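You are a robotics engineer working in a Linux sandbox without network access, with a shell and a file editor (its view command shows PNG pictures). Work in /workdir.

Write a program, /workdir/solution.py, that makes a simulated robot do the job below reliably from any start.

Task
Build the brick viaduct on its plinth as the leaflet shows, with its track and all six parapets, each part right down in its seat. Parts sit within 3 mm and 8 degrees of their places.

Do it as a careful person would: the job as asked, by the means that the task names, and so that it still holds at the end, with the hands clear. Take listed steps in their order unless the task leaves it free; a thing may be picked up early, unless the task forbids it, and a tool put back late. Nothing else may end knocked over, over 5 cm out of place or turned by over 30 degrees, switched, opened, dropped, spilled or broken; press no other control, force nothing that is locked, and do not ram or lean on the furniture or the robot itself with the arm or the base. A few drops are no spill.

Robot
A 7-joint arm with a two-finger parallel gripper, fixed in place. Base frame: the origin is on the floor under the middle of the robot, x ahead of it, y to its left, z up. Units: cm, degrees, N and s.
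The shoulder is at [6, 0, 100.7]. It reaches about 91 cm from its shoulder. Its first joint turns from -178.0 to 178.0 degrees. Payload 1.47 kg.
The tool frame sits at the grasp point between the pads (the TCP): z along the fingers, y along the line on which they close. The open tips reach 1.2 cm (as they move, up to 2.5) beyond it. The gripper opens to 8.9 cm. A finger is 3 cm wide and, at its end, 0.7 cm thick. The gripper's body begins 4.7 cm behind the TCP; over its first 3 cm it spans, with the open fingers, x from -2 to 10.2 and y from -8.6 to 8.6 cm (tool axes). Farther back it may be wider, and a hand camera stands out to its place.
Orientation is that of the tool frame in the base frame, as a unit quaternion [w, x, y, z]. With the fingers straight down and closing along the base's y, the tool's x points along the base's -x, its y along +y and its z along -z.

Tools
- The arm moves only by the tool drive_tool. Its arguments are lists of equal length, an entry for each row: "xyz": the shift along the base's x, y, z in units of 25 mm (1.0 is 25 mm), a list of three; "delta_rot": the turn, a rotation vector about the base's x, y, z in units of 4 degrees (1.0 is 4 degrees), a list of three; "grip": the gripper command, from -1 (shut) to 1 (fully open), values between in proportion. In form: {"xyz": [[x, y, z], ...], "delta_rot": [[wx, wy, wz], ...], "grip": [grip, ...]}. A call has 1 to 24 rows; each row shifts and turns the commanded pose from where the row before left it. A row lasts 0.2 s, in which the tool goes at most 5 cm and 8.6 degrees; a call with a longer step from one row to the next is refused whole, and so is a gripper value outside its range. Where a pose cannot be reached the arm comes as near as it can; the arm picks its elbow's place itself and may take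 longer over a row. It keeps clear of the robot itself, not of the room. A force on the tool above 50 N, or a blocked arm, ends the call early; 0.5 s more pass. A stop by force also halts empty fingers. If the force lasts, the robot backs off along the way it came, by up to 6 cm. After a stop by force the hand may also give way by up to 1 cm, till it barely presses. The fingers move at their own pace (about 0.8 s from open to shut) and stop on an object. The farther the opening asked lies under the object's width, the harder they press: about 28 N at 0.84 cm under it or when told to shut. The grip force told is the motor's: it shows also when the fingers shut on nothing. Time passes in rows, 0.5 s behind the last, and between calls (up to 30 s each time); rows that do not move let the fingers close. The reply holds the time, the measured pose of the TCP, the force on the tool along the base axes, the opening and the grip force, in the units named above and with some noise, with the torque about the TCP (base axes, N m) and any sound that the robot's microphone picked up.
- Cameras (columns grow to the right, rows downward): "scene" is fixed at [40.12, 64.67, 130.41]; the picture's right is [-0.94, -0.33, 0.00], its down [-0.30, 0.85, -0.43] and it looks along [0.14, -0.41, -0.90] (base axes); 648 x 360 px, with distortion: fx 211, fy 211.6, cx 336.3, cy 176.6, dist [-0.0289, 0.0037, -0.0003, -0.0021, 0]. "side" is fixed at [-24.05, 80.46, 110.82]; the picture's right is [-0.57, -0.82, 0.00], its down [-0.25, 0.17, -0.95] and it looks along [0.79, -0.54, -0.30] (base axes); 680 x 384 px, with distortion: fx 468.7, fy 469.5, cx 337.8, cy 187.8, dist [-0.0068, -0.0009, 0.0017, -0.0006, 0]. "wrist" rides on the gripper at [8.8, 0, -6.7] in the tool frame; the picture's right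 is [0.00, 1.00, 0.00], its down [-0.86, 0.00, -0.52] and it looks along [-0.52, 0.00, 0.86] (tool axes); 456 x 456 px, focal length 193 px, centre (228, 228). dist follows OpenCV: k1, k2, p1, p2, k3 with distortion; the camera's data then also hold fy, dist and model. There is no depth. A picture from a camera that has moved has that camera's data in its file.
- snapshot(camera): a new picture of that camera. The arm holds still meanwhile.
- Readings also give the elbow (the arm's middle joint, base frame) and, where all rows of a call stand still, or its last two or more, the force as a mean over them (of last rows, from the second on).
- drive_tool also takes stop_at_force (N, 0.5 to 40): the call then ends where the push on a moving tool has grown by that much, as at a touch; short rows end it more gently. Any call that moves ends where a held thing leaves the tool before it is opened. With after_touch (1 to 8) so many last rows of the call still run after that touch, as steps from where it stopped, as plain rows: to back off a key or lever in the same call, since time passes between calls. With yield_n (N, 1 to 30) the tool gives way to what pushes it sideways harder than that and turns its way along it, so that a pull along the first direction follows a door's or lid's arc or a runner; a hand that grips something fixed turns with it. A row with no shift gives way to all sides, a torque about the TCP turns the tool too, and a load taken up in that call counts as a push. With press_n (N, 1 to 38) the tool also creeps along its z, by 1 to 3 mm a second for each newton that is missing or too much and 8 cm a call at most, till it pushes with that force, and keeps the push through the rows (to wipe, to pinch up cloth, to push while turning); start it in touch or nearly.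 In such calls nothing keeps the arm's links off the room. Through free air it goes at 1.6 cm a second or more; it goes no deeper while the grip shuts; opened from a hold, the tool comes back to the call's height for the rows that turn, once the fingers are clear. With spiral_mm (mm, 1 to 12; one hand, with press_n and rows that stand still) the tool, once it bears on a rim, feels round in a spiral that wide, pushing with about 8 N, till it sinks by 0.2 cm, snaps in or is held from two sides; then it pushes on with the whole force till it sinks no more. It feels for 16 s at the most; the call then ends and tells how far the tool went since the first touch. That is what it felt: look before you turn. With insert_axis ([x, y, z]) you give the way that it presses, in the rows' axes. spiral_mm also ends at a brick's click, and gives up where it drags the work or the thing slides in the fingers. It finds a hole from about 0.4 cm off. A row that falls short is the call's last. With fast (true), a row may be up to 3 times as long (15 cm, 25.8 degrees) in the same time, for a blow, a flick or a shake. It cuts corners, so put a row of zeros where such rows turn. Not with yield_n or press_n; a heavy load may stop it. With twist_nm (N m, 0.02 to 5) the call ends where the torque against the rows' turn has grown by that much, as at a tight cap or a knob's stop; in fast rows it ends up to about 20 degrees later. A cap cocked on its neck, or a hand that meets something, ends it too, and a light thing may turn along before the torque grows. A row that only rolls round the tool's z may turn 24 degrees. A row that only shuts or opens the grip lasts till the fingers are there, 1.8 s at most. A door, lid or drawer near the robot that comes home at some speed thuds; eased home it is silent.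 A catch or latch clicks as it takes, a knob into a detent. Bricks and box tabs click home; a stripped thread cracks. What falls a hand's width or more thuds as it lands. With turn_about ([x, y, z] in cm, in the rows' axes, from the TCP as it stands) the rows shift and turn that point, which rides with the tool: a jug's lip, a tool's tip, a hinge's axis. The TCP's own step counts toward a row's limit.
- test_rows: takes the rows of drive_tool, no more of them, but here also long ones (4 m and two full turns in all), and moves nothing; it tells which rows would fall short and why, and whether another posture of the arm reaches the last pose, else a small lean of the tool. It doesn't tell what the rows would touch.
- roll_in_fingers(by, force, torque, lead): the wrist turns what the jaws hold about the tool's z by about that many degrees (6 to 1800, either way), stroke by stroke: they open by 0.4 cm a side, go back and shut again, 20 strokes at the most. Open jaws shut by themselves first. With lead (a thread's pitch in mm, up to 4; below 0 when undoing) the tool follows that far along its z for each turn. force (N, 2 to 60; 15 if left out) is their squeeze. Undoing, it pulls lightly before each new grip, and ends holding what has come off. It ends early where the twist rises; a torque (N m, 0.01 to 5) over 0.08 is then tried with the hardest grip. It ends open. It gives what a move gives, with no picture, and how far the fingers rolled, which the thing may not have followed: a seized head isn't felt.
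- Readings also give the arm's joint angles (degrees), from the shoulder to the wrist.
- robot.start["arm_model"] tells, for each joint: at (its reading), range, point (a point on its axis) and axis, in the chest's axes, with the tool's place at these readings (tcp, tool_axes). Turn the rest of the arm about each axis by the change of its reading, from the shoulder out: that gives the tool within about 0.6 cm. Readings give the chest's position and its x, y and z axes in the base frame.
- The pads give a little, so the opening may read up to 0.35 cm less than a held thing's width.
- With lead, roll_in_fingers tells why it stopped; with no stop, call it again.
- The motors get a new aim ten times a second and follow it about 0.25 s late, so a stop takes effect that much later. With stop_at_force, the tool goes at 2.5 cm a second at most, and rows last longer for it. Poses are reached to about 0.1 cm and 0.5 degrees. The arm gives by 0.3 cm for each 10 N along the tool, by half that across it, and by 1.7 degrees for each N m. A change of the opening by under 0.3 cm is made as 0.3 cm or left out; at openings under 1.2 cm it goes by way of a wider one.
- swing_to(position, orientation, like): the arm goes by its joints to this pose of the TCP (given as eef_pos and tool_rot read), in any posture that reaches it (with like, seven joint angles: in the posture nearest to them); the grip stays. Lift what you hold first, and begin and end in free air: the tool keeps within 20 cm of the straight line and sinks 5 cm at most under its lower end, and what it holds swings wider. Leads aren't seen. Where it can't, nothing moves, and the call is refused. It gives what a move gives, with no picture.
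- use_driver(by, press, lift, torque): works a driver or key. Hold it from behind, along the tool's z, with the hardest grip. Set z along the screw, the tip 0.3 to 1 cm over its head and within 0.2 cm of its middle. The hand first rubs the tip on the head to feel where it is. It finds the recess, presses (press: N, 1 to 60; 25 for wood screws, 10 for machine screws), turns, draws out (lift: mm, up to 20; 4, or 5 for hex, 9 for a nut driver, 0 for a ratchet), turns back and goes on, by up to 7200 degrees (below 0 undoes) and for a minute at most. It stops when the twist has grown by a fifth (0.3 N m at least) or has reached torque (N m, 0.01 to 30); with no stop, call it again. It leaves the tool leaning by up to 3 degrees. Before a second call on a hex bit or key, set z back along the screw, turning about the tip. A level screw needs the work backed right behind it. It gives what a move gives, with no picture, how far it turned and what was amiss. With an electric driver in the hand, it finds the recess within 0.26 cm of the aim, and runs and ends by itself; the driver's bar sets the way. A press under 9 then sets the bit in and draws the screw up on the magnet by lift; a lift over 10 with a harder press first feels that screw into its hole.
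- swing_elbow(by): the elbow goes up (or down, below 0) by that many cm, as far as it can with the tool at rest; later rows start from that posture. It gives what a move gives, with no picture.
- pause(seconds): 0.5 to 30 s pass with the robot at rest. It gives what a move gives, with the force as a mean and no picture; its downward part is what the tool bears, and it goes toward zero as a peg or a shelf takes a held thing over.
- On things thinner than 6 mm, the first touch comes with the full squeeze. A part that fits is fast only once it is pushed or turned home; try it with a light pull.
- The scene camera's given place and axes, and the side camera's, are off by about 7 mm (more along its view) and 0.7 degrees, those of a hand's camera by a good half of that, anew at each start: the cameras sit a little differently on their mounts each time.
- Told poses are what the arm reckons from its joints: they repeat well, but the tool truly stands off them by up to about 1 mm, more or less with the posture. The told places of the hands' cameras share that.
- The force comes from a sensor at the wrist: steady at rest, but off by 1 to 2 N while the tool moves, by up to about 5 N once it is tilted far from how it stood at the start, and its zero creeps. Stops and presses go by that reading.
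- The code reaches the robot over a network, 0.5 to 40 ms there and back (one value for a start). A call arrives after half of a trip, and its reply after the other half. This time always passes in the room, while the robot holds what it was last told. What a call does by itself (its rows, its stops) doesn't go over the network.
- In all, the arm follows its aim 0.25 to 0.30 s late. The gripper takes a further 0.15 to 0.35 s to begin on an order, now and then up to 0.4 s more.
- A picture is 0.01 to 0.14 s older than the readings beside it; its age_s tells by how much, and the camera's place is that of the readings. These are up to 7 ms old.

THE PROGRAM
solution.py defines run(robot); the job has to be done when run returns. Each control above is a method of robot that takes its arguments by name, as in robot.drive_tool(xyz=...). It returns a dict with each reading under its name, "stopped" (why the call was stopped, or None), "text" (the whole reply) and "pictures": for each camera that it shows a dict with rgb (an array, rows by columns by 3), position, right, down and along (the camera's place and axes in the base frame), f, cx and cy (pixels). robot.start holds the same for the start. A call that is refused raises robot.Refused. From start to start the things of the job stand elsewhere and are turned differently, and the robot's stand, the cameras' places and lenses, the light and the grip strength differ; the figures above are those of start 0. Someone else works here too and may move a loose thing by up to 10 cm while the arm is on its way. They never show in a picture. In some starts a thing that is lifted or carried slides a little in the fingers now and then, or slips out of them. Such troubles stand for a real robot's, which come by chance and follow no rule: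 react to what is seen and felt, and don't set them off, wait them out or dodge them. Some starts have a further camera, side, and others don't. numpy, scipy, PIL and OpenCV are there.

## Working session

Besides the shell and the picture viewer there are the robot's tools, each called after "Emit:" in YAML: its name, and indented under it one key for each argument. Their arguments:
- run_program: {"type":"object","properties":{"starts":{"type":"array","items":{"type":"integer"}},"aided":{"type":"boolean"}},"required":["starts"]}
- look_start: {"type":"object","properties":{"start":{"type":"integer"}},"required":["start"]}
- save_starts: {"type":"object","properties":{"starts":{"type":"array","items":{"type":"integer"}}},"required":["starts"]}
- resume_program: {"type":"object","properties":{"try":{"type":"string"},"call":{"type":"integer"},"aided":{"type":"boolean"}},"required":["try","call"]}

Start 0 reads:
t: 0.0
eef_pos: [44.85, -11.34, 102.17]
tool_rot: [0.0, 0.0, 1.0, 0.0]
wrist_force: [0.0, 0.0, 0.0]
ft_torque: [0.0, 0.0, 0.0]
width: 8.88
grip_force: 0.0
joint angles: [-42.9, -15.6, 23.7, 122.6, 6.6, 71.8, 158.0]
elbow: [5.0, 3.79, 130.2]
chest position: [-0.01, -0.02, 100.7]
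chest axes: [[1.0, 0.0, 0.0], [0.0, 1.0, 0.0], [0.0, 0.0, 1.0]]
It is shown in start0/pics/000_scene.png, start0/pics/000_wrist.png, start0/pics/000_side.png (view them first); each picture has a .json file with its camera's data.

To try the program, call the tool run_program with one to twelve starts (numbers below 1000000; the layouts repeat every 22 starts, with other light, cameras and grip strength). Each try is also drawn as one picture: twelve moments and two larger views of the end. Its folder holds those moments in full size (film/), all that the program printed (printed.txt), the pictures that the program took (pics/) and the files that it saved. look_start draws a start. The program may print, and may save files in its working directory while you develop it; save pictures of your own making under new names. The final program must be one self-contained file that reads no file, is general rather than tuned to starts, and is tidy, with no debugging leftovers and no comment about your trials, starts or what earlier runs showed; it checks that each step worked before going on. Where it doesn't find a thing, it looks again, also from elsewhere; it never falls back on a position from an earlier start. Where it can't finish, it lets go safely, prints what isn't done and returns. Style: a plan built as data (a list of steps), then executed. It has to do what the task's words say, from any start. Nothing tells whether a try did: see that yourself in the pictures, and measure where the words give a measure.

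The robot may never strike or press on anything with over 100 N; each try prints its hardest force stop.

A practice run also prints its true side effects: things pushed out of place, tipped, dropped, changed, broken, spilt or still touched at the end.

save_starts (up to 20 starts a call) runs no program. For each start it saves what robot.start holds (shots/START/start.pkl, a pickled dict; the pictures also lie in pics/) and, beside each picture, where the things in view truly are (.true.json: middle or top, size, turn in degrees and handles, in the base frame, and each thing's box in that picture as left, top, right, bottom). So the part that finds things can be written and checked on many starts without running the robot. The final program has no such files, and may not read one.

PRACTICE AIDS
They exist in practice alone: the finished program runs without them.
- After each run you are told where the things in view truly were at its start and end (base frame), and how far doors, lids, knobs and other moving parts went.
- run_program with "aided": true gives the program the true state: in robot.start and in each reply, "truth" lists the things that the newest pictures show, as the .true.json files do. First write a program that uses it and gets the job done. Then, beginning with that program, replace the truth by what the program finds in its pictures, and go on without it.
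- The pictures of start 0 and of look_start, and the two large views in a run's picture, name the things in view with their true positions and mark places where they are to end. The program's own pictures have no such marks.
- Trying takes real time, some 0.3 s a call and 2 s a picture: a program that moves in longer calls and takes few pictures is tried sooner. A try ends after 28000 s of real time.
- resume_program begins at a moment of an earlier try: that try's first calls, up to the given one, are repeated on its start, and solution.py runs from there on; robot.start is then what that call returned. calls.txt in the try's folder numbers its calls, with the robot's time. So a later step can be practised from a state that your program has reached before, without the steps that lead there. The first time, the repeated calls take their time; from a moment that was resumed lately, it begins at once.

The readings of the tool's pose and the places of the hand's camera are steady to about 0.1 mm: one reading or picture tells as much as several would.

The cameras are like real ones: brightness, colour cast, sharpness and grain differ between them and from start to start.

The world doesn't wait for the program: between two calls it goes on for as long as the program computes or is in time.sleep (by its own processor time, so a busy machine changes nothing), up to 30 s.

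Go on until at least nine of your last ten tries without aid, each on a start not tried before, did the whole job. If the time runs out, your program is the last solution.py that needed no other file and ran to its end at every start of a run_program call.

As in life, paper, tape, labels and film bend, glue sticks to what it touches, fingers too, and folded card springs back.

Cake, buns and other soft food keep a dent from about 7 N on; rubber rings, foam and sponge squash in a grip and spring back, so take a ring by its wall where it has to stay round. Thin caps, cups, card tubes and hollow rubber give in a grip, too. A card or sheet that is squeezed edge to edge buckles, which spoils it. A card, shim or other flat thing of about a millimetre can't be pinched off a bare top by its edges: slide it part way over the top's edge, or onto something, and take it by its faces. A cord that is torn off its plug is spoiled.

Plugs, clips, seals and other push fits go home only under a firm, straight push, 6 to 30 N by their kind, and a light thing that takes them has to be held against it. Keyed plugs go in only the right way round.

```bash
cd /workdir; ls -laR . | head -50; cat start0/pics/*.json; nproc; free -g; python3 -V
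```

```text
.:
total 16
drwxr-xr-x  4 agent agent 4096 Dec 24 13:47 .
drwxr-xr-x 22 root  root  4096 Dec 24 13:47 ..
drwxr-xr-x  2 agent agent 4096 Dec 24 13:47 pics
drwxr-xr-x  3 agent agent 4096 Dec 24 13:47 start0

./pics:
total 8
drwxr-xr-x 2 agent agent 4096 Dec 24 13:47 .
drwxr-xr-x 4 agent agent 4096 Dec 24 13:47 ..

./start0:
total 12
drwxr-xr-x 3 agent agent 4096 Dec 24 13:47 .
drwxr-xr-x 4 agent agent 4096 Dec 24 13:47 ..
drwxr-xr-x 2 agent agent 4096 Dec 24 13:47 pics

./start0/pics:
total 1096
drwxr-xr-x 2 agent agent   4096 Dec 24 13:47 .
drwxr-xr-x 3 agent agent   4096 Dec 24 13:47 ..
-rw-r--r-- 1 agent agent    275 Jan  1  1970 000_scene.json
-rw-r--r-- 1 agent agent 400809 Jan  1  1970 000_scene.png
-rw-r--r-- 1 agent agent    278 Jan  1  1970 000_side.json
-rw-r--r-- 1 agent agent 409656 Jan  1  1970 000_side.png
-rw-r--r-- 1 agent agent    194 Jan  1  1970 000_wrist.json
-rw-r--r-- 1 agent agent 285294 Jan  1  1970 000_wrist.png
{"position": [40.12, 64.67, 130.41], "right": [-0.9447, -0.328, 0.0], "down": [-0.296, 0.8524, -0.4311], "along": [0.1414, -0.4073, -0.9023], "f": 211.0, "cx": 336.3, "cy": 176.6, "fy": 211.6, "dist": [-0.0289, 0.0037, -0.0003, -0.0021, 0], "model": "radial", "age_s": 0.103}{"position": [-24.05, 80.46, 110.82], "right": [-0.5669, -0.8238, 0.0], "down": [-0.2478, 0.1706, -0.9537], "along": [0.7856, -0.5407, -0.3009], "f": 468.7, "cx": 337.8, "cy": 187.8, "fy": 469.5, "dist": [-0.0068, -0.0009, 0.0017, -0.0006, 0], "model": "radial", "age_s": 0.111}{"position": [36.11, -11.29, 108.87], "right": [-0.0005, 1.0, 0.0006], "down": [0.8557, 0.0002, 0.5174], "along": [0.5174, 0.0008, -0.8557], "f": 192.7, "cx": 228.0, "cy": 228.0, "age_s": 0.113}2
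               total        used        free      shared  buff/cache   available
Mem:               3           0           3           0           0           3
Swap:              0           0           0
Python 3.13.15
```

View /workdir/start0/pics/000_scene.png

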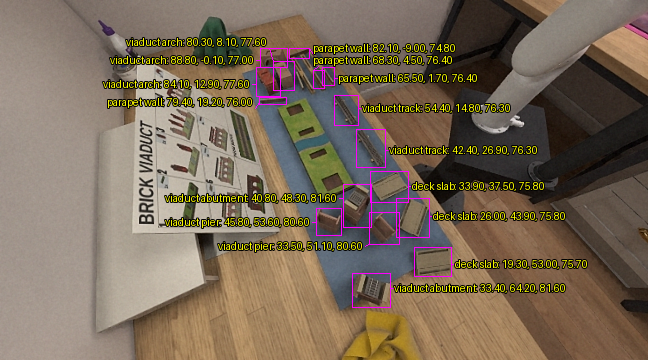

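View /workdir/start0/pics/000_wrist.png

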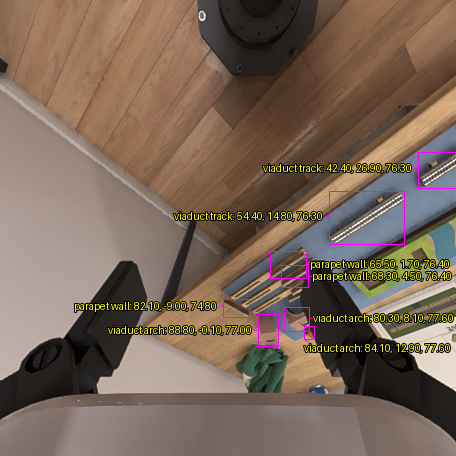

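View /workdir/start0/pics/000_side.png

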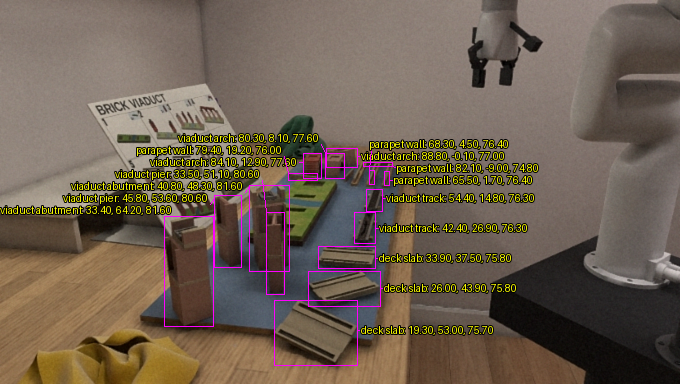

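Emit:
save_starts:
  starts: [0,1,2,3,4,5,6,7,8,9,10,11,12,13,14,15,16,17,18,19]

```text
shots/0: start.pkl, pics/000_scene.true.json, pics/000_wrist.true.json, pics/000_side.true.json
shots/1: start.pkl, pics/000_scene.true.json, pics/000_wrist.true.json, pics/000_side.true.json
shots/2: start.pkl, pics/000_scene.true.json, pics/000_wrist.true.json, pics/000_side.true.json
shots/3: start.pkl, pics/000_scene.true.json, pics/000_wrist.true.json, pics/000_side.true.json
shots/4: start.pkl, pics/000_scene.true.json, pics/000_wrist.true.json, pics/000_side.true.json
shots/5: start.pkl, pics/000_scene.true.json, pics/000_wrist.true.json, pics/000_side.true.json
shots/6: start.pkl, pics/000_scene.true.json, pics/000_wrist.true.json, pics/000_side.true.json
shots/7: start.pkl, pics/000_scene.true.json, pics/000_wrist.true.json, pics/000_side.true.json
shots/8: start.pkl, pics/000_scene.true.json, pics/000_wrist.true.json, pics/000_side.true.json
shots/9: start.pkl, pics/000_scene.true.json, pics/000_wrist.true.json, pics/000_side.true.json
shots/10: start.pkl, pics/000_scene.true.json, pics/000_wrist.true.json, pics/000_side.true.json
shots/11: start.pkl, pics/000_scene.true.json, pics/000_wrist.true.json, pics/000_side.true.json
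shots/12: start.pkl, pics/000_scene.true.json, pics/000_wrist.true.json, pics/000_side.true.json
shots/13: start.pkl, pics/000_scene.true.json, pics/000_wrist.true.json, pics/000_side.true.json
shots/14: start.pkl, pics/000_scene.true.json, pics/000_wrist.true.json, pics/000_side.true.json
shots/15: start.pkl, pics/000_scene.true.json, pics/000_wrist.true.json, pics/000_side.true.json
shots/16: start.pkl, pics/000_scene.true.json, pics/000_wrist.true.json, pics/000_side.true.json
shots/17: start.pkl, pics/000_scene.true.json, pics/000_wrist.true.json, pics/000_side.true.json
shots/18: start.pkl, pics/000_scene.true.json, pics/000_wrist.true.json, pics/000_side.true.json
shots/19: start.pkl, pics/000_scene.true.json, pics/000_wrist.true.json, pics/000_side.true.json
```

Emit:
look_start:
  start: 1

```text
t: 0.0
eef_pos: [37.96, 9.55, 108.33]
tool_rot: [0.0, 0.0, 1.0, 0.0]
wrist_force: [0.0, 0.0, 0.0]
ft_torque: [0.0, 0.0, 0.0]
width: 8.89
grip_force: 0.1
joint angles: [68.0, -37.5, -35.9, 123.3, -20.9, 88.7, -141.4]
elbow: [3.41, -14.49, 126.5]
chest position: [-0.01, 0.03, 100.67]
chest axes: [[1.0, 0.0, 0.0], [0.0, 1.0, 0.0], [0.0, 0.0, 1.0]]
pictures: runs/002_start1/pics/000_scene.png, runs/002_start1/pics/000_wrist.png, runs/002_start1/pics/000_side.png
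```

```bash
cd /workdir; ls shots/0 shots/0/pics; cat shots/0/pics/000_scene.true.json; echo; python3 -c "
import pickle
d=pickle.load(open('shots/0/start.pkl','rb'))
for k,v in d.items():
    if k=='pictures':
        for c,p in v.items(): print(c,{a:(b if a!='rgb' else b.shape) for a,b in p.items()})
    else: print(k,v)
"; pip list 2>/dev/null
```

```text
shots/0:
pics
start.pkl

shots/0/pics:
000_scene.json
000_scene.png
000_scene.true.json
000_side.json
000_side.png
000_side.true.json
000_wrist.json
000_wrist.png
000_wrist.true.json
{"time_s": 0.0, "things": [{"name": "viaduct abutment", "centre": [33.4, 64.2, 81.6], "size": [4.0, 5.2, 12.9], "yaw": 90.0, "tilt": 0, "foot_top_z": [75.2, 88.1], "box": [352, 273, 390, 307]}, {"name": "viaduct pier", "centre": [33.5, 51.1, 80.6], "size": [2.0, 4.9, 10.9], "yaw": 60.0, "tilt": 0, "foot_top_z": [75.2, 86.1], "box": [369, 212, 399, 244]}, {"name": "viaduct track", "centre": [42.4, 26.9, 76.3], "size": [13.5, 2.5, 0.8], "yaw": -45.0, "tilt": 0, "foot_top_z": [75.9, 76.7], "box": [356, 129, 385, 167]}, {"name": "viaduct abutment", "centre": [40.8, 48.3, 81.6], "size": [4.0, 5.2, 12.9], "yaw": 165.0, "tilt": 0, "foot_top_z": [75.2, 88.1], "box": [343, 184, 371, 227]}, {"name": "viaduct pier", "centre": [45.8, 53.6, 80.6], "size": [2.0, 4.9, 10.9], "yaw": -92.0, "tilt": 0, "foot_top_z": [75.2, 86.1], "box": [316, 208, 341, 235]}, {"name": "viaduct track", "centre": [54.4, 14.8, 76.3], "size": [13.5, 2.5, 0.8], "yaw": -45.0, "tilt": 0, "foot_top_z": [75.9, 76.7], "box": [334, 95, 358, 125]}, {"name": "viaduct arch", "centre": [84.1, 12.9, 77.6], "size": [8.3, 4.0, 4.8], "yaw": 141.0, "tilt": 0, "foot_top_z": [75.2, 80.0], "box": [256, 67, 280, 96]}, {"name": "deck slab", "centre": [19.3, 53.0, 75.7], "size": [8.9, 5.6, 1.2],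 "yaw": 26.0, "tilt": 22, "foot_top_z": [73.6, 77.9], "box": [414, 247, 451, 276]}, {"name": "parapet wall", "centre": [65.5, 1.7, 76.4], "size": [8.8, 0.6, 1.7], "yaw": -45.0, "tilt": 0, "foot_top_z": [75.5, 77.2], "box": [322, 67, 334, 85]}, {"name": "parapet wall", "centre": [79.4, 19.2, 76.0], "size": [8.8, 0.6, 1.7], "yaw": -153.0, "tilt": 0, "foot_top_z": [75.2, 76.9], "box": [259, 97, 286, 104]}, {"name": "viaduct arch", "centre": [88.8, -0.1, 77.0], "size": [8.3, 4.0, 4.8], "yaw": -167.0, "tilt": 9, "foot_top_z": [74.0, 80.0], "box": [260, 48, 287, 67]}, {"name": "deck slab", "centre": [26.0, 43.9, 75.8], "size": [8.9, 5.6, 1.2], "yaw": -98.0, "tilt": 0, "foot_top_z": [75.2, 76.4], "box": [396, 198, 429, 237]}, {"name": "parapet wall", "centre": [68.3, 4.5, 76.4], "size": [8.8, 0.6, 1.7], "yaw": -45.0, "tilt": 0, "foot_top_z": [75.5, 77.2], "box": [313, 70, 324, 88]}, {"name": "parapet wall", "centre": [82.1, -9.0, 74.8], "size": [8.8, 0.6, 1.7], "yaw": -130.0, "tilt": 0, "foot_top_z": [74.0, 75.7], "box": [289, 48, 309, 58]}, {"name": "viaduct arch", "centre": [80.3, 8.1, 77.6], "size": [8.3, 4.0, 4.8], "yaw": -45.0, "tilt": 0, "foot_top_z": [75.2, 80.0], "box": [273, 61, 294, 90]}, {"name": "deck slab", "centre": [33.9, 37.5, 75.8], "size": [8.9, 5.6, 1.2], "yaw": 45.0, "tilt": 0, "foot_top_z": [75.2, 76.4], "box": [370, 171, 408, 202]}]}
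stopped None
text t: 0.0
eef_pos: [44.85, -11.34, 102.17]
tool_rot: [0.0, 0.0, 1.0, 0.0]
wrist_force: [0.0, 0.0, 0.0]
ft_torque: [0.0, 0.0, 0.0]
width: 8.88
grip_force: 0.0
joint angles: [-42.9, -15.6, 23.7, 122.6, 6.6, 71.8, 158.0]
elbow: [5.0, 3.79, 130.2]
chest position: [-0.01, -0.02, 100.7]
chest axes: [[1.0, 0.0, 0.0], [0.0, 1.0, 0.0], [0.0, 0.0, 1.0]]
t 0.0
eef_pos [44.85, -11.34, 102.17]
tool_rot [0.0, 0.0, 1.0, 0.0]
wrist_force [0.0, 0.0, 0.0]
ft_torque [0.0, 0.0, 0.0]
width 8.88
grip_force 0.0
joint angles [-42.9, -15.6, 23.7, 122.6, 6.6, 71.8, 158.0]
elbow [5.0, 3.79, 130.2]
chest position [-0.01, -0.02, 100.7]
chest axes [[1.0, 0.0, 0.0], [0.0, 1.0, 0.0], [0.0, 0.0, 1.0]]
scene {'position': array([ 40.12,  64.67, 130.41]), 'right': array([-0.9447, -0.328 ,  0.    ]), 'down': array([-0.296 ,  0.8524, -0.4311]), 'along': array([ 0.1414, -0.4073, -0.9023]), 'f': 211.0, 'cx': 336.3, 'cy': 176.6, 'fy': 211.6, 'dist': array([-0.0289,  0.0037, -0.0003, -0.0021,  0.    ]), 'model': 'radial', 'age_s': 0.103, 'rgb': (360, 648, 3)}
wrist {'position': array([ 36.11, -11.29, 108.87]), 'right': array([-5.e-04,  1.e+00,  6.e-04]), 'down': array([8.557e-01, 2.000e-04, 5.174e-01]), 'along': array([ 5.174e-01,  8.000e-04, -8.557e-01]), 'f': 192.7, 'cx': 228.0, 'cy': 228.0, 'age_s': 0.113, 'rgb': (456, 456, 3)}
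side {'position': array([-24.05,  80.46, 110.82]), 'right': array([-0.5669, -0.8238,  0.    ]), 'down': array([-0.2478,  0.1706, -0.9537]), 'along': array([ 0.7856, -0.5407, -0.3009]), 'f': 468.7, 'cx': 337.8, 'cy': 187.8, 'fy': 469.5, 'dist': array([-0.0068, -0.0009,  0.0017, -0.0006,  0.    ]), 'model': 'radial', 'age_s': 0.111, 'rgb': (384, 680, 3)}
arm_model {'at': [-42.87, -15.62, 23.72, 122.64, 6.56, 71.79, 158.01], 'range': [[-175.0, 175.0], [-116.0, 118.0], [-175.0, 175.0], [-3.0, 181.0], [-175.0, 175.0], [-95.0, 178.0], [-175.0, 175.0]], 'point': [[6.0, 0.0, 0.0], [6.0, 0.0, 0.0], [0.22, 5.37, 28.22], [5.05, 3.77, 29.51], [37.78, -8.49, 26.15], [37.78, -8.49, 26.15], [44.84, -11.33, 16.45]], 'axis': [[0.0, 0.0, 1.0], [0.6803, 0.7329, 0.0], [-0.1974, 0.1832, 0.9631], [0.3388, 0.9346, -0.1084], [0.8811, -0.3556, -0.3118], [0.3743, 0.9273, 0.0003], [0.0007, 0.0, -1.0]], 'slides': [False, False, False, False, False, False, False], 'tcp': [44.85, -11.33, 1.47], 'tool_axes': [[-1.0, -0.0002, -0.0007], [-0.0002, 1.0, 0.0], [0.0007, 0.0, -1.0]]}
```

View /workdir/runs/002_start1/pics/000_scene.png

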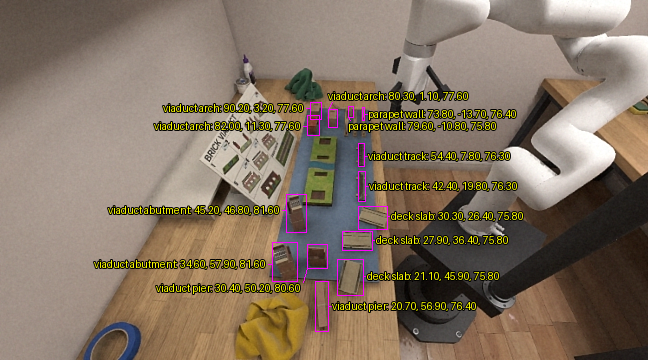

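View /workdir/runs/002_start1/pics/000_side.png

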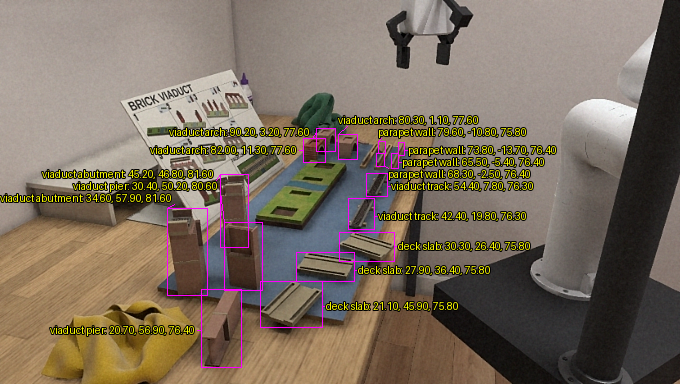

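```bash
cd /workdir; mkdir -p v; python3 -c "
import cv2,numpy as np
for k in range(4):
    ims=[cv2.imread(f'shots/{s}/pics/000_scene.png') for s in range(k*6,min(20,k*6+6))]
    ims=[cv2.resize(i,(648,360)) for i in ims]
    while len(ims)<6: ims.append(ims[0]*0)
    cv2.imwrite(f'v/sc{k}.png',np.vstack([np.hstack(ims[i:i+2]) for i in (0,2,4)]))
"
```

```text
(no output)
```

View /workdir/v/sc0.png

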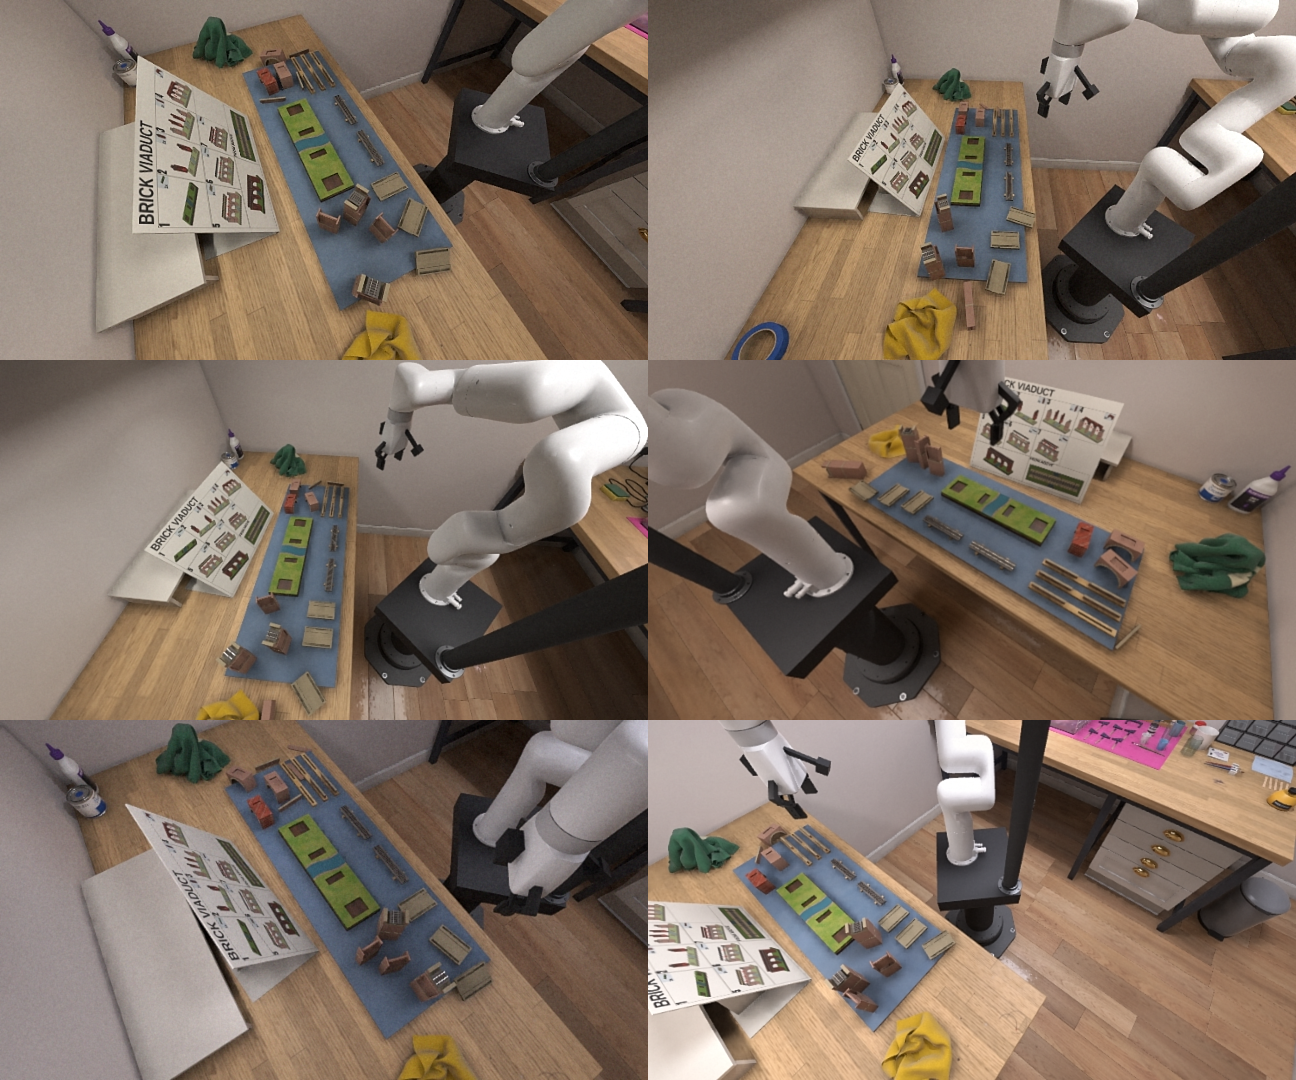

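```bash
cd /workdir; python3 tr.py 6 7 8 9 10 11 12 13 14 15 16 17 18 19 | sed 's/\[8.9, 5.6, 1.2\]//;s/\[8.8, 0.6, 1.7\]//;s/\[4.0, 5.2, 12.9\]//;s/\[8.3, 4.0, 4.8\]//;s/\[2.0, 4.9, 10.9\]//;s/\[13.5, 2.5, 0.8\]//;s/viaduct //'
```

```text
-- 6 ['scene.png', 'wrist.png', 'side.png']
   deck slab [6.3, 60.2, 75.8]  22.0 0 [75.2, 76.5] 
   deck slab [9.3, 46.9, 75.8]  39.0 0 [75.2, 76.5] 
   deck slab [19.8, 44.5, 75.8]  45.0 0 [75.2, 76.4] 
   parapet wall [51.3, 8.8, 76.4]  -45.0 0 [75.5, 77.2] 
   parapet wall [59.7, 0.4, 76.4]  -45.0 0 [75.5, 77.2] 
   parapet wall [66.3, 2.0, 76.0]  -46.0 0 [75.2, 76.9] 
   parapet wall [68.9, 10.1, 76.0]  -142.0 0 [75.2, 76.9] 
   abutment [16.9, 52.4, 81.6]  138.0 0 [75.2, 88.1] 
   abutment [28.1, 62.4, 81.6]  31.0 0 [75.2, 88.1] 
   arch [61.6, 12.7, 77.6]  -144.0 0 [75.2, 80.0] 
   arch [67.9, 25.5, 77.6]  -45.0 0 [75.2, 80.0] 
   arch [79.8, 12.8, 77.6]  41.0 0 [75.2, 80.0] 
   pier [16.7, 68.2, 80.6]  -12.0 0 [75.2, 86.1] 
   pier [27.4, 51.5, 80.6]  104.0 0 [75.2, 86.1] 
   track [28.3, 33.9, 76.3]  -45.0 0 [75.9, 76.7] 
   track [40.3, 21.9, 76.3]  -45.0 0 [75.9, 76.7] 
-- 7 ['scene.png', 'wrist.png', 'side.png']
   deck slab [6.2, 56.1, 75.8]  -94.0 0 [75.2, 76.4] 
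   deck slab [13.8, 50.6, 75.8]  45.0 0 [75.2, 76.4] 
   deck slab [19.8, 44.5, 75.8]  45.0 0 [75.2, 76.4] 
   parapet wall [51.3, 8.8, 76.4]  -45.0 0 [75.5, 77.2] 
   parapet wall [54.2, 11.6, 76.4]  -45.0 0 [75.5, 77.2] 
   parapet wall [62.5, 3.3, 76.4]  -45.0 0 [75.5, 77.2] 
   parapet wall [67.6, -3.8, 74.8]  18.0 0 [74.0, 75.7] 
   abutment [22.6, 70.7, 81.6]  -45.0 0 [75.2, 88.1] 
   abutment [29.0, 53.1, 81.6]  142.0 0 [75.2, 88.1] 
   arch [60.1, 20.2, 77.6]  45.0 0 [75.2, 80.0] 
   arch [67.9, 25.5, 77.6]  -45.0 0 [75.2, 80.0] 
   arch [85.6, 14.6, 76.4]  62.0 0 [74.0, 78.8] 
   pier [15.0, 62.9, 80.6]  144.0 0 [75.2, 86.1] 
   pier [25.0, 64.0, 80.6]  158.0 0 [75.2, 86.1] 
   track [28.3, 33.9, 76.3]  -45.0 0 [75.9, 76.7] 
   track [40.3, 21.9, 76.3]  -45.0 0 [75.9, 76.7] 
-- 8 ['scene.png', 'wrist.png', 'side.png']
   deck slab [31.4, 12.4, 75.8]  160.0 0 [75.2, 76.4] 
   deck slab [33.7, 23.4, 75.8]  60.0 0 [75.2, 76.5] 
   deck slab [35.5, 2.5, 75.8]  0.0 0 [75.2, 76.4] 
   parapet wall [32.5, -45.1, 76.4]  -90.0 0 [75.5, 77.2] 
   parapet wall [32.9, -66.2, 74.8]  -141.0 0 [74.0, 75.7] 
   parapet wall [36.5, -45.1, 76.4]  -90.0 0 [75.5, 77.2] 
   parapet wall [44.0, -65.9, 74.8]  -167.0 0 [74.0, 75.7] 
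   abutment [44.5, 6.1, 81.6]  -96.0 0 [75.2, 88.1] 
   abutment [55.5, 12.3, 81.6]  -15.0 0 [75.2, 88.1] 
   arch [47.6, -49.3, 77.6]  -19.0 0 [75.2, 80.0] 
   arch [50.5, -59.0, 77.6]  -48.0 0 [75.2, 80.0] 
   arch [56.0, -45.0, 77.6]  -90.0 0 [75.2, 80.0] 
   pier [47.9, 15.3, 80.6]  -89.0 0 [75.2, 86.1] 
   pier [54.2, 4.5, 80.6]  120.0 0 [75.2, 86.1] 
   track [34.0, -28.0, 76.3]  -90.0 0 [75.9, 76.7] 
   track [34.0, -11.0, 76.3]  -90.0 0 [75.9, 76.7] 
-- 9 ['scene.png', 'wrist.png', 'side.png']
   deck slab [10.2, 39.3, 75.8]  56.0 0 [75.2, 76.4] 
   deck slab [26.9, 30.4, 75.8]  45.0 0 [75.2, 76.4] 
   deck slab [28.4, 45.3, 75.8]  51.0 0 [75.2, 76.4] 
   parapet wall [58.4, -5.4, 76.4]  -45.0 0 [75.5, 77.2] 
   parapet wall [61.2, -2.5, 76.4]  -45.0 0 [75.5, 77.2] 
   parapet wall [69.6, -10.9, 76.4]  -45.0 0 [75.5, 77.2] 
   parapet wall [81.7, -9.9, 74.8]  63.0 0 [74.0, 75.7] 
   abutment [29.7, 56.6, 81.6]  -45.0 0 [75.2, 88.1] 
   abutment [32.8, 38.8, 81.6]  41.0 0 [75.2, 88.1] 
   arch [68.5, 7.8, 77.6]  55.0 0 [75.2, 80.0] 
   arch [73.2, 1.1, 77.6]  -45.0 0 [75.2, 80.0] 
   arch [87.3, -1.5, 77.0]  -4.0 9 [74.0, 80.0] 
   pier [16.6, 52.7, 79.4]  -24.0 0 [74.0, 84.9] 
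   pier [41.3, 46.7, 80.6]  40.0 0 [75.2, 86.1] 
   track [35.4, 19.8, 76.3]  -45.0 0 [75.9, 76.7] 
   track [47.4, 7.8, 76.3]  -45.0 0 [75.9, 76.7] 
-- 10 ['scene.png', 'wrist.png', 'side.png']
   deck slab [11.5, 46.5, 75.8]  -153.0 0 [75.2, 76.4] 
   deck slab [20.9, 43.5, 75.8]  45.0 0 [75.2, 76.4] 
   deck slab [26.9, 37.5, 75.8]  45.0 0 [75.2, 76.4] 
   parapet wall [58.4, 1.7, 76.4]  -45.0 0 [75.5, 77.2] 
   parapet wall [61.2, 4.5, 76.4]  -45.0 0 [75.5, 77.2] 
   parapet wall [66.8, -6.6, 76.4]  -45.0 0 [75.5, 77.2] 
   parapet wall [74.7, -10.6, 74.8]  41.0 0 [74.0, 75.7] 
   abutment [32.0, 45.7, 81.6]  -115.0 0 [75.2, 88.1] 
   abutment [39.5, 53.9, 81.6]  100.0 0 [75.2, 88.1] 
   arch [73.2, 8.1, 77.6]  -45.0 0 [75.2, 80.0] 
   arch [75.0, 18.4, 77.6]  -45.0 0 [75.2, 80.0] 
   arch [81.3, 3.5, 77.6]  64.0 0 [75.2, 80.0] 
   pier [26.2, 60.4, 80.6]  -73.0 0 [75.2, 86.1] 
   pier [33.1, 58.7, 80.6]  50.0 0 [75.2, 86.1] 
   track [35.4, 26.9, 76.3]  -45.0 0 [75.9, 76.7] 
   track [47.4, 14.8, 76.3]  -45.0 0 [75.9, 76.7] 
-- 11 ['scene.png', 'wrist.png', 'side.png']
   deck slab [0.4, 59.8, 75.8]  29.0 0 [75.2, 76.5] 
   deck slab [6.7, 50.6, 75.8]  45.0 0 [75.2, 76.4] 
   deck slab [19.2, 54.2, 75.8]  -47.0 0 [75.2, 76.4] 
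   parapet wall [52.6, 0.4, 76.4]  -45.0 0 [75.5, 77.2] 
   parapet wall [53.2, 8.8, 76.0]  -47.0 0 [75.2, 76.9] 
   parapet wall [55.4, 3.3, 76.4]  -45.0 0 [75.5, 77.2] 
   parapet wall [68.9, 4.1, 74.8]  90.0 0 [74.0, 75.7] 
   abutment [21.2, 65.1, 81.6]  -45.0 0 [75.2, 88.1] 
   abutment [24.8, 59.4, 81.6]  110.0 0 [75.2, 88.1] 
   arch [53.0, 19.4, 77.6]  -32.0 0 [75.2, 80.0] 
   arch [60.8, 25.5, 77.6]  -45.0 0 [75.2, 80.0] 
   arch [69.1, 14.9, 77.6]  128.0 0 [75.2, 80.0] 
   pier [11.8, 59.2, 80.6]  -138.0 0 [75.2, 86.1] 
   pier [15.1, 72.2, 80.6]  -45.0 0 [75.2, 86.1] 
   track [21.2, 33.9, 76.3]  -45.0 0 [75.9, 76.7] 
   track [33.2, 21.9, 76.3]  -45.0 0 [75.9, 76.7] 
-- 12 ['scene.png', 'wrist.png', 'side.png']
   deck slab [24.4, 32.9, 75.8]  45.0 0 [75.2, 76.4] 
   deck slab [28.8, 50.7, 75.8]  -139.0 0 [75.2, 76.4] 
   deck slab [30.4, 26.9, 75.8]  45.0 0 [75.2, 76.4] 
   parapet wall [61.9, -8.9, 76.4]  -45.0 0 [75.5, 77.2] 
   parapet wall [64.8, -6.1, 76.4]  -45.0 0 [75.5, 77.2] 
   parapet wall [70.3, -17.3, 76.4]  -45.0 0 [75.5, 77.2] 
   parapet wall [84.0, -14.5, 74.3]  64.0 89 [74.0, 74.6] 
   abutment [38.9, 47.4, 81.6]  -45.0 0 [75.2, 88.1] 
   abutment [39.0, 37.9, 81.6]  -54.0 0 [75.2, 88.1] 
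   arch [71.5, 3.2, 77.6]  106.0 0 [75.2, 80.0] 
   arch [78.5, 7.8, 77.6]  -45.0 0 [75.2, 80.0] 
   arch [84.2, -2.2, 77.6]  130.0 0 [75.2, 80.0] 
   pier [32.5, 44.7, 80.6]  -137.0 0 [75.2, 86.1] 
   pier [45.5, 43.2, 80.6]  -140.0 0 [75.2, 86.1] 
   track [38.9, 16.3, 76.3]  -45.0 0 [75.9, 76.7] 
   track [50.9, 4.2, 76.3]  -45.0 0 [75.9, 76.7] 
-- 13 ['scene.png', 'wrist.png', 'side.png']
   deck slab [10.0, 42.6, 75.8]  130.0 0 [75.2, 76.5] 
   deck slab [20.9, 36.4, 75.8]  45.0 0 [75.2, 76.4] 
   deck slab [26.9, 30.4, 75.8]  45.0 0 [75.2, 76.4] 
   parapet wall [58.4, -5.4, 76.4]  -45.0 0 [75.5, 77.2] 
   parapet wall [66.8, -13.7, 76.4]  -45.0 0 [75.5, 77.2] 
   parapet wall [74.9, 0.5, 76.0]  -54.0 0 [75.2, 76.9] 
   parapet wall [75.9, -15.5, 75.1]  123.0 87 [73.9, 76.2] 
   abutment [24.0, 49.6, 81.6]  -135.0 0 [75.2, 88.1] 
   abutment [37.8, 45.5, 81.6]  44.0 0 [75.2, 88.1] 
   arch [67.5, 6.4, 77.6]  59.0 0 [75.2, 80.0] 
   arch [75.0, 11.3, 77.6]  -45.0 0 [75.2, 80.0] 
   arch [84.4, -1.7, 77.6]  37.0 0 [75.2, 80.0] 
   pier [17.3, 47.6, 80.6]  -95.0 0 [75.2, 86.1] 
   pier [31.7, 40.7, 80.6]  121.0 0 [75.2, 86.1] 
   track [35.4, 19.8, 76.3]  -45.0 0 [75.9, 76.7] 
   track [47.4, 7.8, 76.3]  -45.0 0 [75.9, 76.7] 
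-- 14 ['scene.png', 'wrist.png', 'side.png']
   deck slab [40.5, 22.5, 75.8]  0.0 0 [75.2, 76.4] 
   deck slab [40.5, 31.0, 75.8]  0.0 0 [75.2, 76.4] 
   deck slab [43.5, 40.5, 75.8]  84.0 0 [75.2, 76.4] 
   parapet wall [37.5, -36.9, 76.4]  -90.0 0 [75.5, 77.2] 
   parapet wall [37.5, -25.1, 76.4]  -90.0 0 [75.5, 77.2] 
   parapet wall [41.5, -36.9, 76.4]  -90.0 0 [75.5, 77.2] 
   parapet wall [41.5, -25.1, 76.4]  -90.0 0 [75.5, 77.2] 
   abutment [58.6, 32.8, 81.6]  2.0 0 [75.2, 88.1] 
   abutment [61.0, 39.0, 81.6]  -90.0 0 [75.2, 88.1] 
   arch [52.8, -26.0, 77.6]  130.0 0 [75.2, 80.0] 
   arch [61.0, -36.5, 77.6]  -90.0 0 [75.2, 80.0] 
   arch [61.0, -25.0, 77.6]  -90.0 0 [75.2, 80.0] 
   pier [35.0, 37.3, 80.6]  92.0 0 [75.2, 86.1] 
   pier [56.1, 23.5, 80.6]  -41.0 0 [75.2, 86.1] 
   track [39.0, -8.0, 76.3]  -90.0 0 [75.9, 76.7] 
   track [39.0, 9.0, 76.3]  -90.0 0 [75.9, 76.7] 
-- 15 ['scene.png', 'wrist.png', 'side.png']
   deck slab [12.0, 37.1, 75.8]  -65.0 0 [75.2, 76.5] 
   deck slab [24.4, 32.9, 75.8]  45.0 0 [75.2, 76.4] 
   deck slab [30.4, 26.9, 75.8]  45.0 0 [75.2, 76.4] 
   parapet wall [61.9, -8.9, 76.4]  -45.0 0 [75.5, 77.2] 
   parapet wall [70.3, -17.3, 76.4]  -45.0 0 [75.5, 77.2] 
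   parapet wall [78.6, -21.8, 74.8]  33.0 0 [74.0, 75.7] 
   parapet wall [82.5, -8.8, 76.0]  73.0 0 [75.2, 76.9] 
   abutment [28.8, 44.7, 81.6]  -54.0 0 [75.2, 88.1] 
   abutment [33.5, 50.0, 81.6]  144.0 0 [75.2, 88.1] 
   arch [74.2, 2.3, 77.6]  -53.0 0 [75.2, 80.0] 
   arch [78.5, 7.8, 77.6]  -45.0 0 [75.2, 80.0] 
   arch [86.6, -0.4, 77.6]  -45.0 0 [75.2, 80.0] 
   pier [16.0, 54.6, 75.0]  -26.0 90 [74.0, 76.0] 
   pier [41.5, 40.7, 80.6]  48.0 0 [75.2, 86.1] 
   track [38.9, 16.3, 76.3]  -45.0 0 [75.9, 76.7] 
   track [50.9, 4.2, 76.3]  -45.0 0 [75.9, 76.7] 
-- 16 ['scene.png', 'wrist.png', 'side.png']
   deck slab [0.4, 49.0, 75.6]  -110.0 18 [73.6, 77.6] 
   deck slab [13.8, 43.5, 75.8]  45.0 0 [75.2, 76.4] 
   deck slab [20.8, 39.2, 75.8]  -137.0 0 [75.2, 76.4] 
   parapet wall [51.3, 1.7, 76.4]  -45.0 0 [75.5, 77.2] 
   parapet wall [59.7, -6.6, 76.4]  -45.0 0 [75.5, 77.2] 
   parapet wall [61.9, 13.4, 76.0]  3.0 0 [75.2, 76.9] 
   parapet wall [62.5, -3.8, 76.4]  -45.0 0 [75.5, 77.2] 
   abutment [22.6, 63.6, 81.6]  -45.0 0 [75.2, 88.1] 
   abutment [28.3, 58.0, 81.6]  -45.0 0 [75.2, 88.1] 
   arch [67.9, 18.4, 77.6]  -45.0 0 [75.2, 80.0] 
   arch [72.4, -0.4, 77.0]  -71.0 9 [74.0, 80.0] 
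   arch [81.1, 8.3, 77.0]  -158.0 9 [74.0, 80.0] 
   pier [17.3, 54.5, 80.6]  -1.0 0 [75.2, 86.1] 
   pier [25.2, 48.6, 80.6]  -171.0 0 [75.2, 86.1] 
   track [28.3, 26.9, 76.3]  -45.0 0 [75.9, 76.7] 
   track [40.3, 14.8, 76.3]  -45.0 0 [75.9, 76.7] 
-- 17 ['scene.png', 'wrist.png', 'side.png']
   deck slab [6.7, 43.9, 75.8]  -33.0 0 [75.2, 76.4] 
   deck slab [14.3, 36.1, 75.8]  -147.0 0 [75.2, 76.4] 
   deck slab [23.3, 33.9, 75.8]  45.0 0 [75.2, 76.4] 
   parapet wall [57.7, 1.0, 76.4]  -45.0 0 [75.5, 77.2] 
   parapet wall [63.2, -10.2, 76.4]  -45.0 0 [75.5, 77.2] 
   parapet wall [66.0, -7.4, 76.4]  -45.0 0 [75.5, 77.2] 
   parapet wall [71.9, -0.5, 76.2]  48.0 2 [75.2, 77.3] 
   abutment [25.0, 62.3, 81.6]  -143.0 0 [75.2, 88.1] 
   abutment [31.5, 45.8, 81.6]  -97.0 0 [75.2, 88.1] 
   arch [71.4, 14.8, 77.6]  -45.0 0 [75.2, 80.0] 
   arch [78.9, -4.9, 77.0]  159.0 9 [74.0, 80.0] 
   arch [86.3, 3.9, 77.0]  -51.0 9 [74.0, 80.0] 
   pier [19.1, 50.6, 80.6]  -29.0 0 [75.2, 86.1] 
   pier [23.6, 54.3, 80.6]  37.0 0 [75.2, 86.1] 
   track [31.8, 23.3, 76.3]  -45.0 0 [75.9, 76.7] 
   track [43.8, 11.3, 76.3]  -45.0 0 [75.9, 76.7] 
-- 18 ['scene.png', 'wrist.png', 'side.png']
   deck slab [-4.7, 55.5, 75.8]  -35.0 0 [75.2, 76.4] 
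   deck slab [9.1, 40.4, 75.8]  59.0 0 [75.2, 76.4] 
   deck slab [12.0, 61.7, 75.8]  32.0 0 [75.2, 76.4] 
   parapet wall [44.3, 8.8, 76.4]  -45.0 0 [75.5, 77.2] 
   parapet wall [55.4, 3.3, 76.4]  -45.0 0 [75.5, 77.2] 
   parapet wall [63.9, 10.8, 76.0]  -141.0 0 [75.2, 76.9] 
   parapet wall [70.1, 4.5, 74.3]  17.0 89 [74.0, 74.6] 
   abutment [14.6, 50.9, 81.6]  47.0 0 [75.2, 88.1] 
   abutment [21.2, 65.1, 81.6]  -45.0 0 [75.2, 88.1] 
   arch [51.5, 15.8, 77.6]  -144.0 0 [75.2, 80.0] 
   arch [60.8, 25.5, 77.6]  -45.0 0 [75.2, 80.0] 
   arch [68.9, 17.3, 77.6]  -45.0 0 [75.2, 80.0] 
   pier [2.0, 59.3, 80.6]  -153.0 0 [75.2, 86.1] 
   pier [20.7, 52.7, 80.6]  43.0 0 [75.2, 86.1] 
   track [21.2, 33.9, 76.3]  -45.0 0 [75.9, 76.7] 
   track [33.2, 21.9, 76.3]  -45.0 0 [75.9, 76.7] 
-- 19 ['scene.png', 'wrist.png', 'side.png']
   deck slab [21.9, 49.5, 75.8]  45.0 0 [75.2, 76.4] 
   deck slab [27.9, 43.5, 75.8]  45.0 0 [75.2, 76.4] 
   deck slab [34.4, 36.6, 75.8]  70.0 0 [75.2, 76.4] 
   parapet wall [68.3, 4.5, 76.4]  -45.0 0 [75.5, 77.2] 
   parapet wall [73.8, -6.6, 76.4]  -45.0 0 [75.5, 77.2] 
   parapet wall [76.7, -3.8, 76.4]  -45.0 0 [75.5, 77.2] 
   parapet wall [89.6, -3.1, 74.9]  99.0 95 [74.0, 75.9] 
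   abutment [29.4, 57.8, 81.6]  -103.0 0 [75.2, 88.1] 
   abutment [42.1, 58.6, 81.6]  55.0 0 [75.2, 88.1] 
   arch [74.2, 12.9, 77.6]  5.0 0 [75.2, 80.0] 
   arch [82.0, 18.4, 77.6]  -45.0 0 [75.2, 80.0] 
   arch [89.5, 7.5, 77.6]  90.0 0 [75.2, 80.0] 
   pier [15.4, 51.8, 79.4]  -26.0 0 [74.0, 84.9] 
   pier [39.4, 50.7, 80.6]  135.0 0 [75.2, 86.1] 
   track [42.4, 26.9, 76.3]  -45.0 0 [75.9, 76.7] 
   track [54.4, 14.8, 76.3]  -45.0 0 [75.9, 76.7] 
```

Emit:
save_starts:
  starts: [20,21,22,23,24,25,44,45]

```text
shots/20: start.pkl, pics/000_scene.true.json, pics/000_wrist.true.json, pics/000_side.true.json
shots/21: start.pkl, pics/000_scene.true.json, pics/000_wrist.true.json, pics/000_side.true.json
shots/22: start.pkl, pics/000_scene.true.json, pics/000_wrist.true.json, pics/000_side.true.json
shots/23: start.pkl, pics/000_scene.true.json, pics/000_wrist.true.json, pics/000_side.true.json
shots/24: start.pkl, pics/000_scene.true.json, pics/000_wrist.true.json, pics/000_side.true.json
shots/25: start.pkl, pics/000_scene.true.json, pics/000_wrist.true.json, pics/000_side.true.json
shots/44: start.pkl, pics/000_scene.true.json, pics/000_wrist.true.json, pics/000_side.true.json
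shots/45: start.pkl, pics/000_scene.true.json, pics/000_wrist.true.json, pics/000_side.true.json
```

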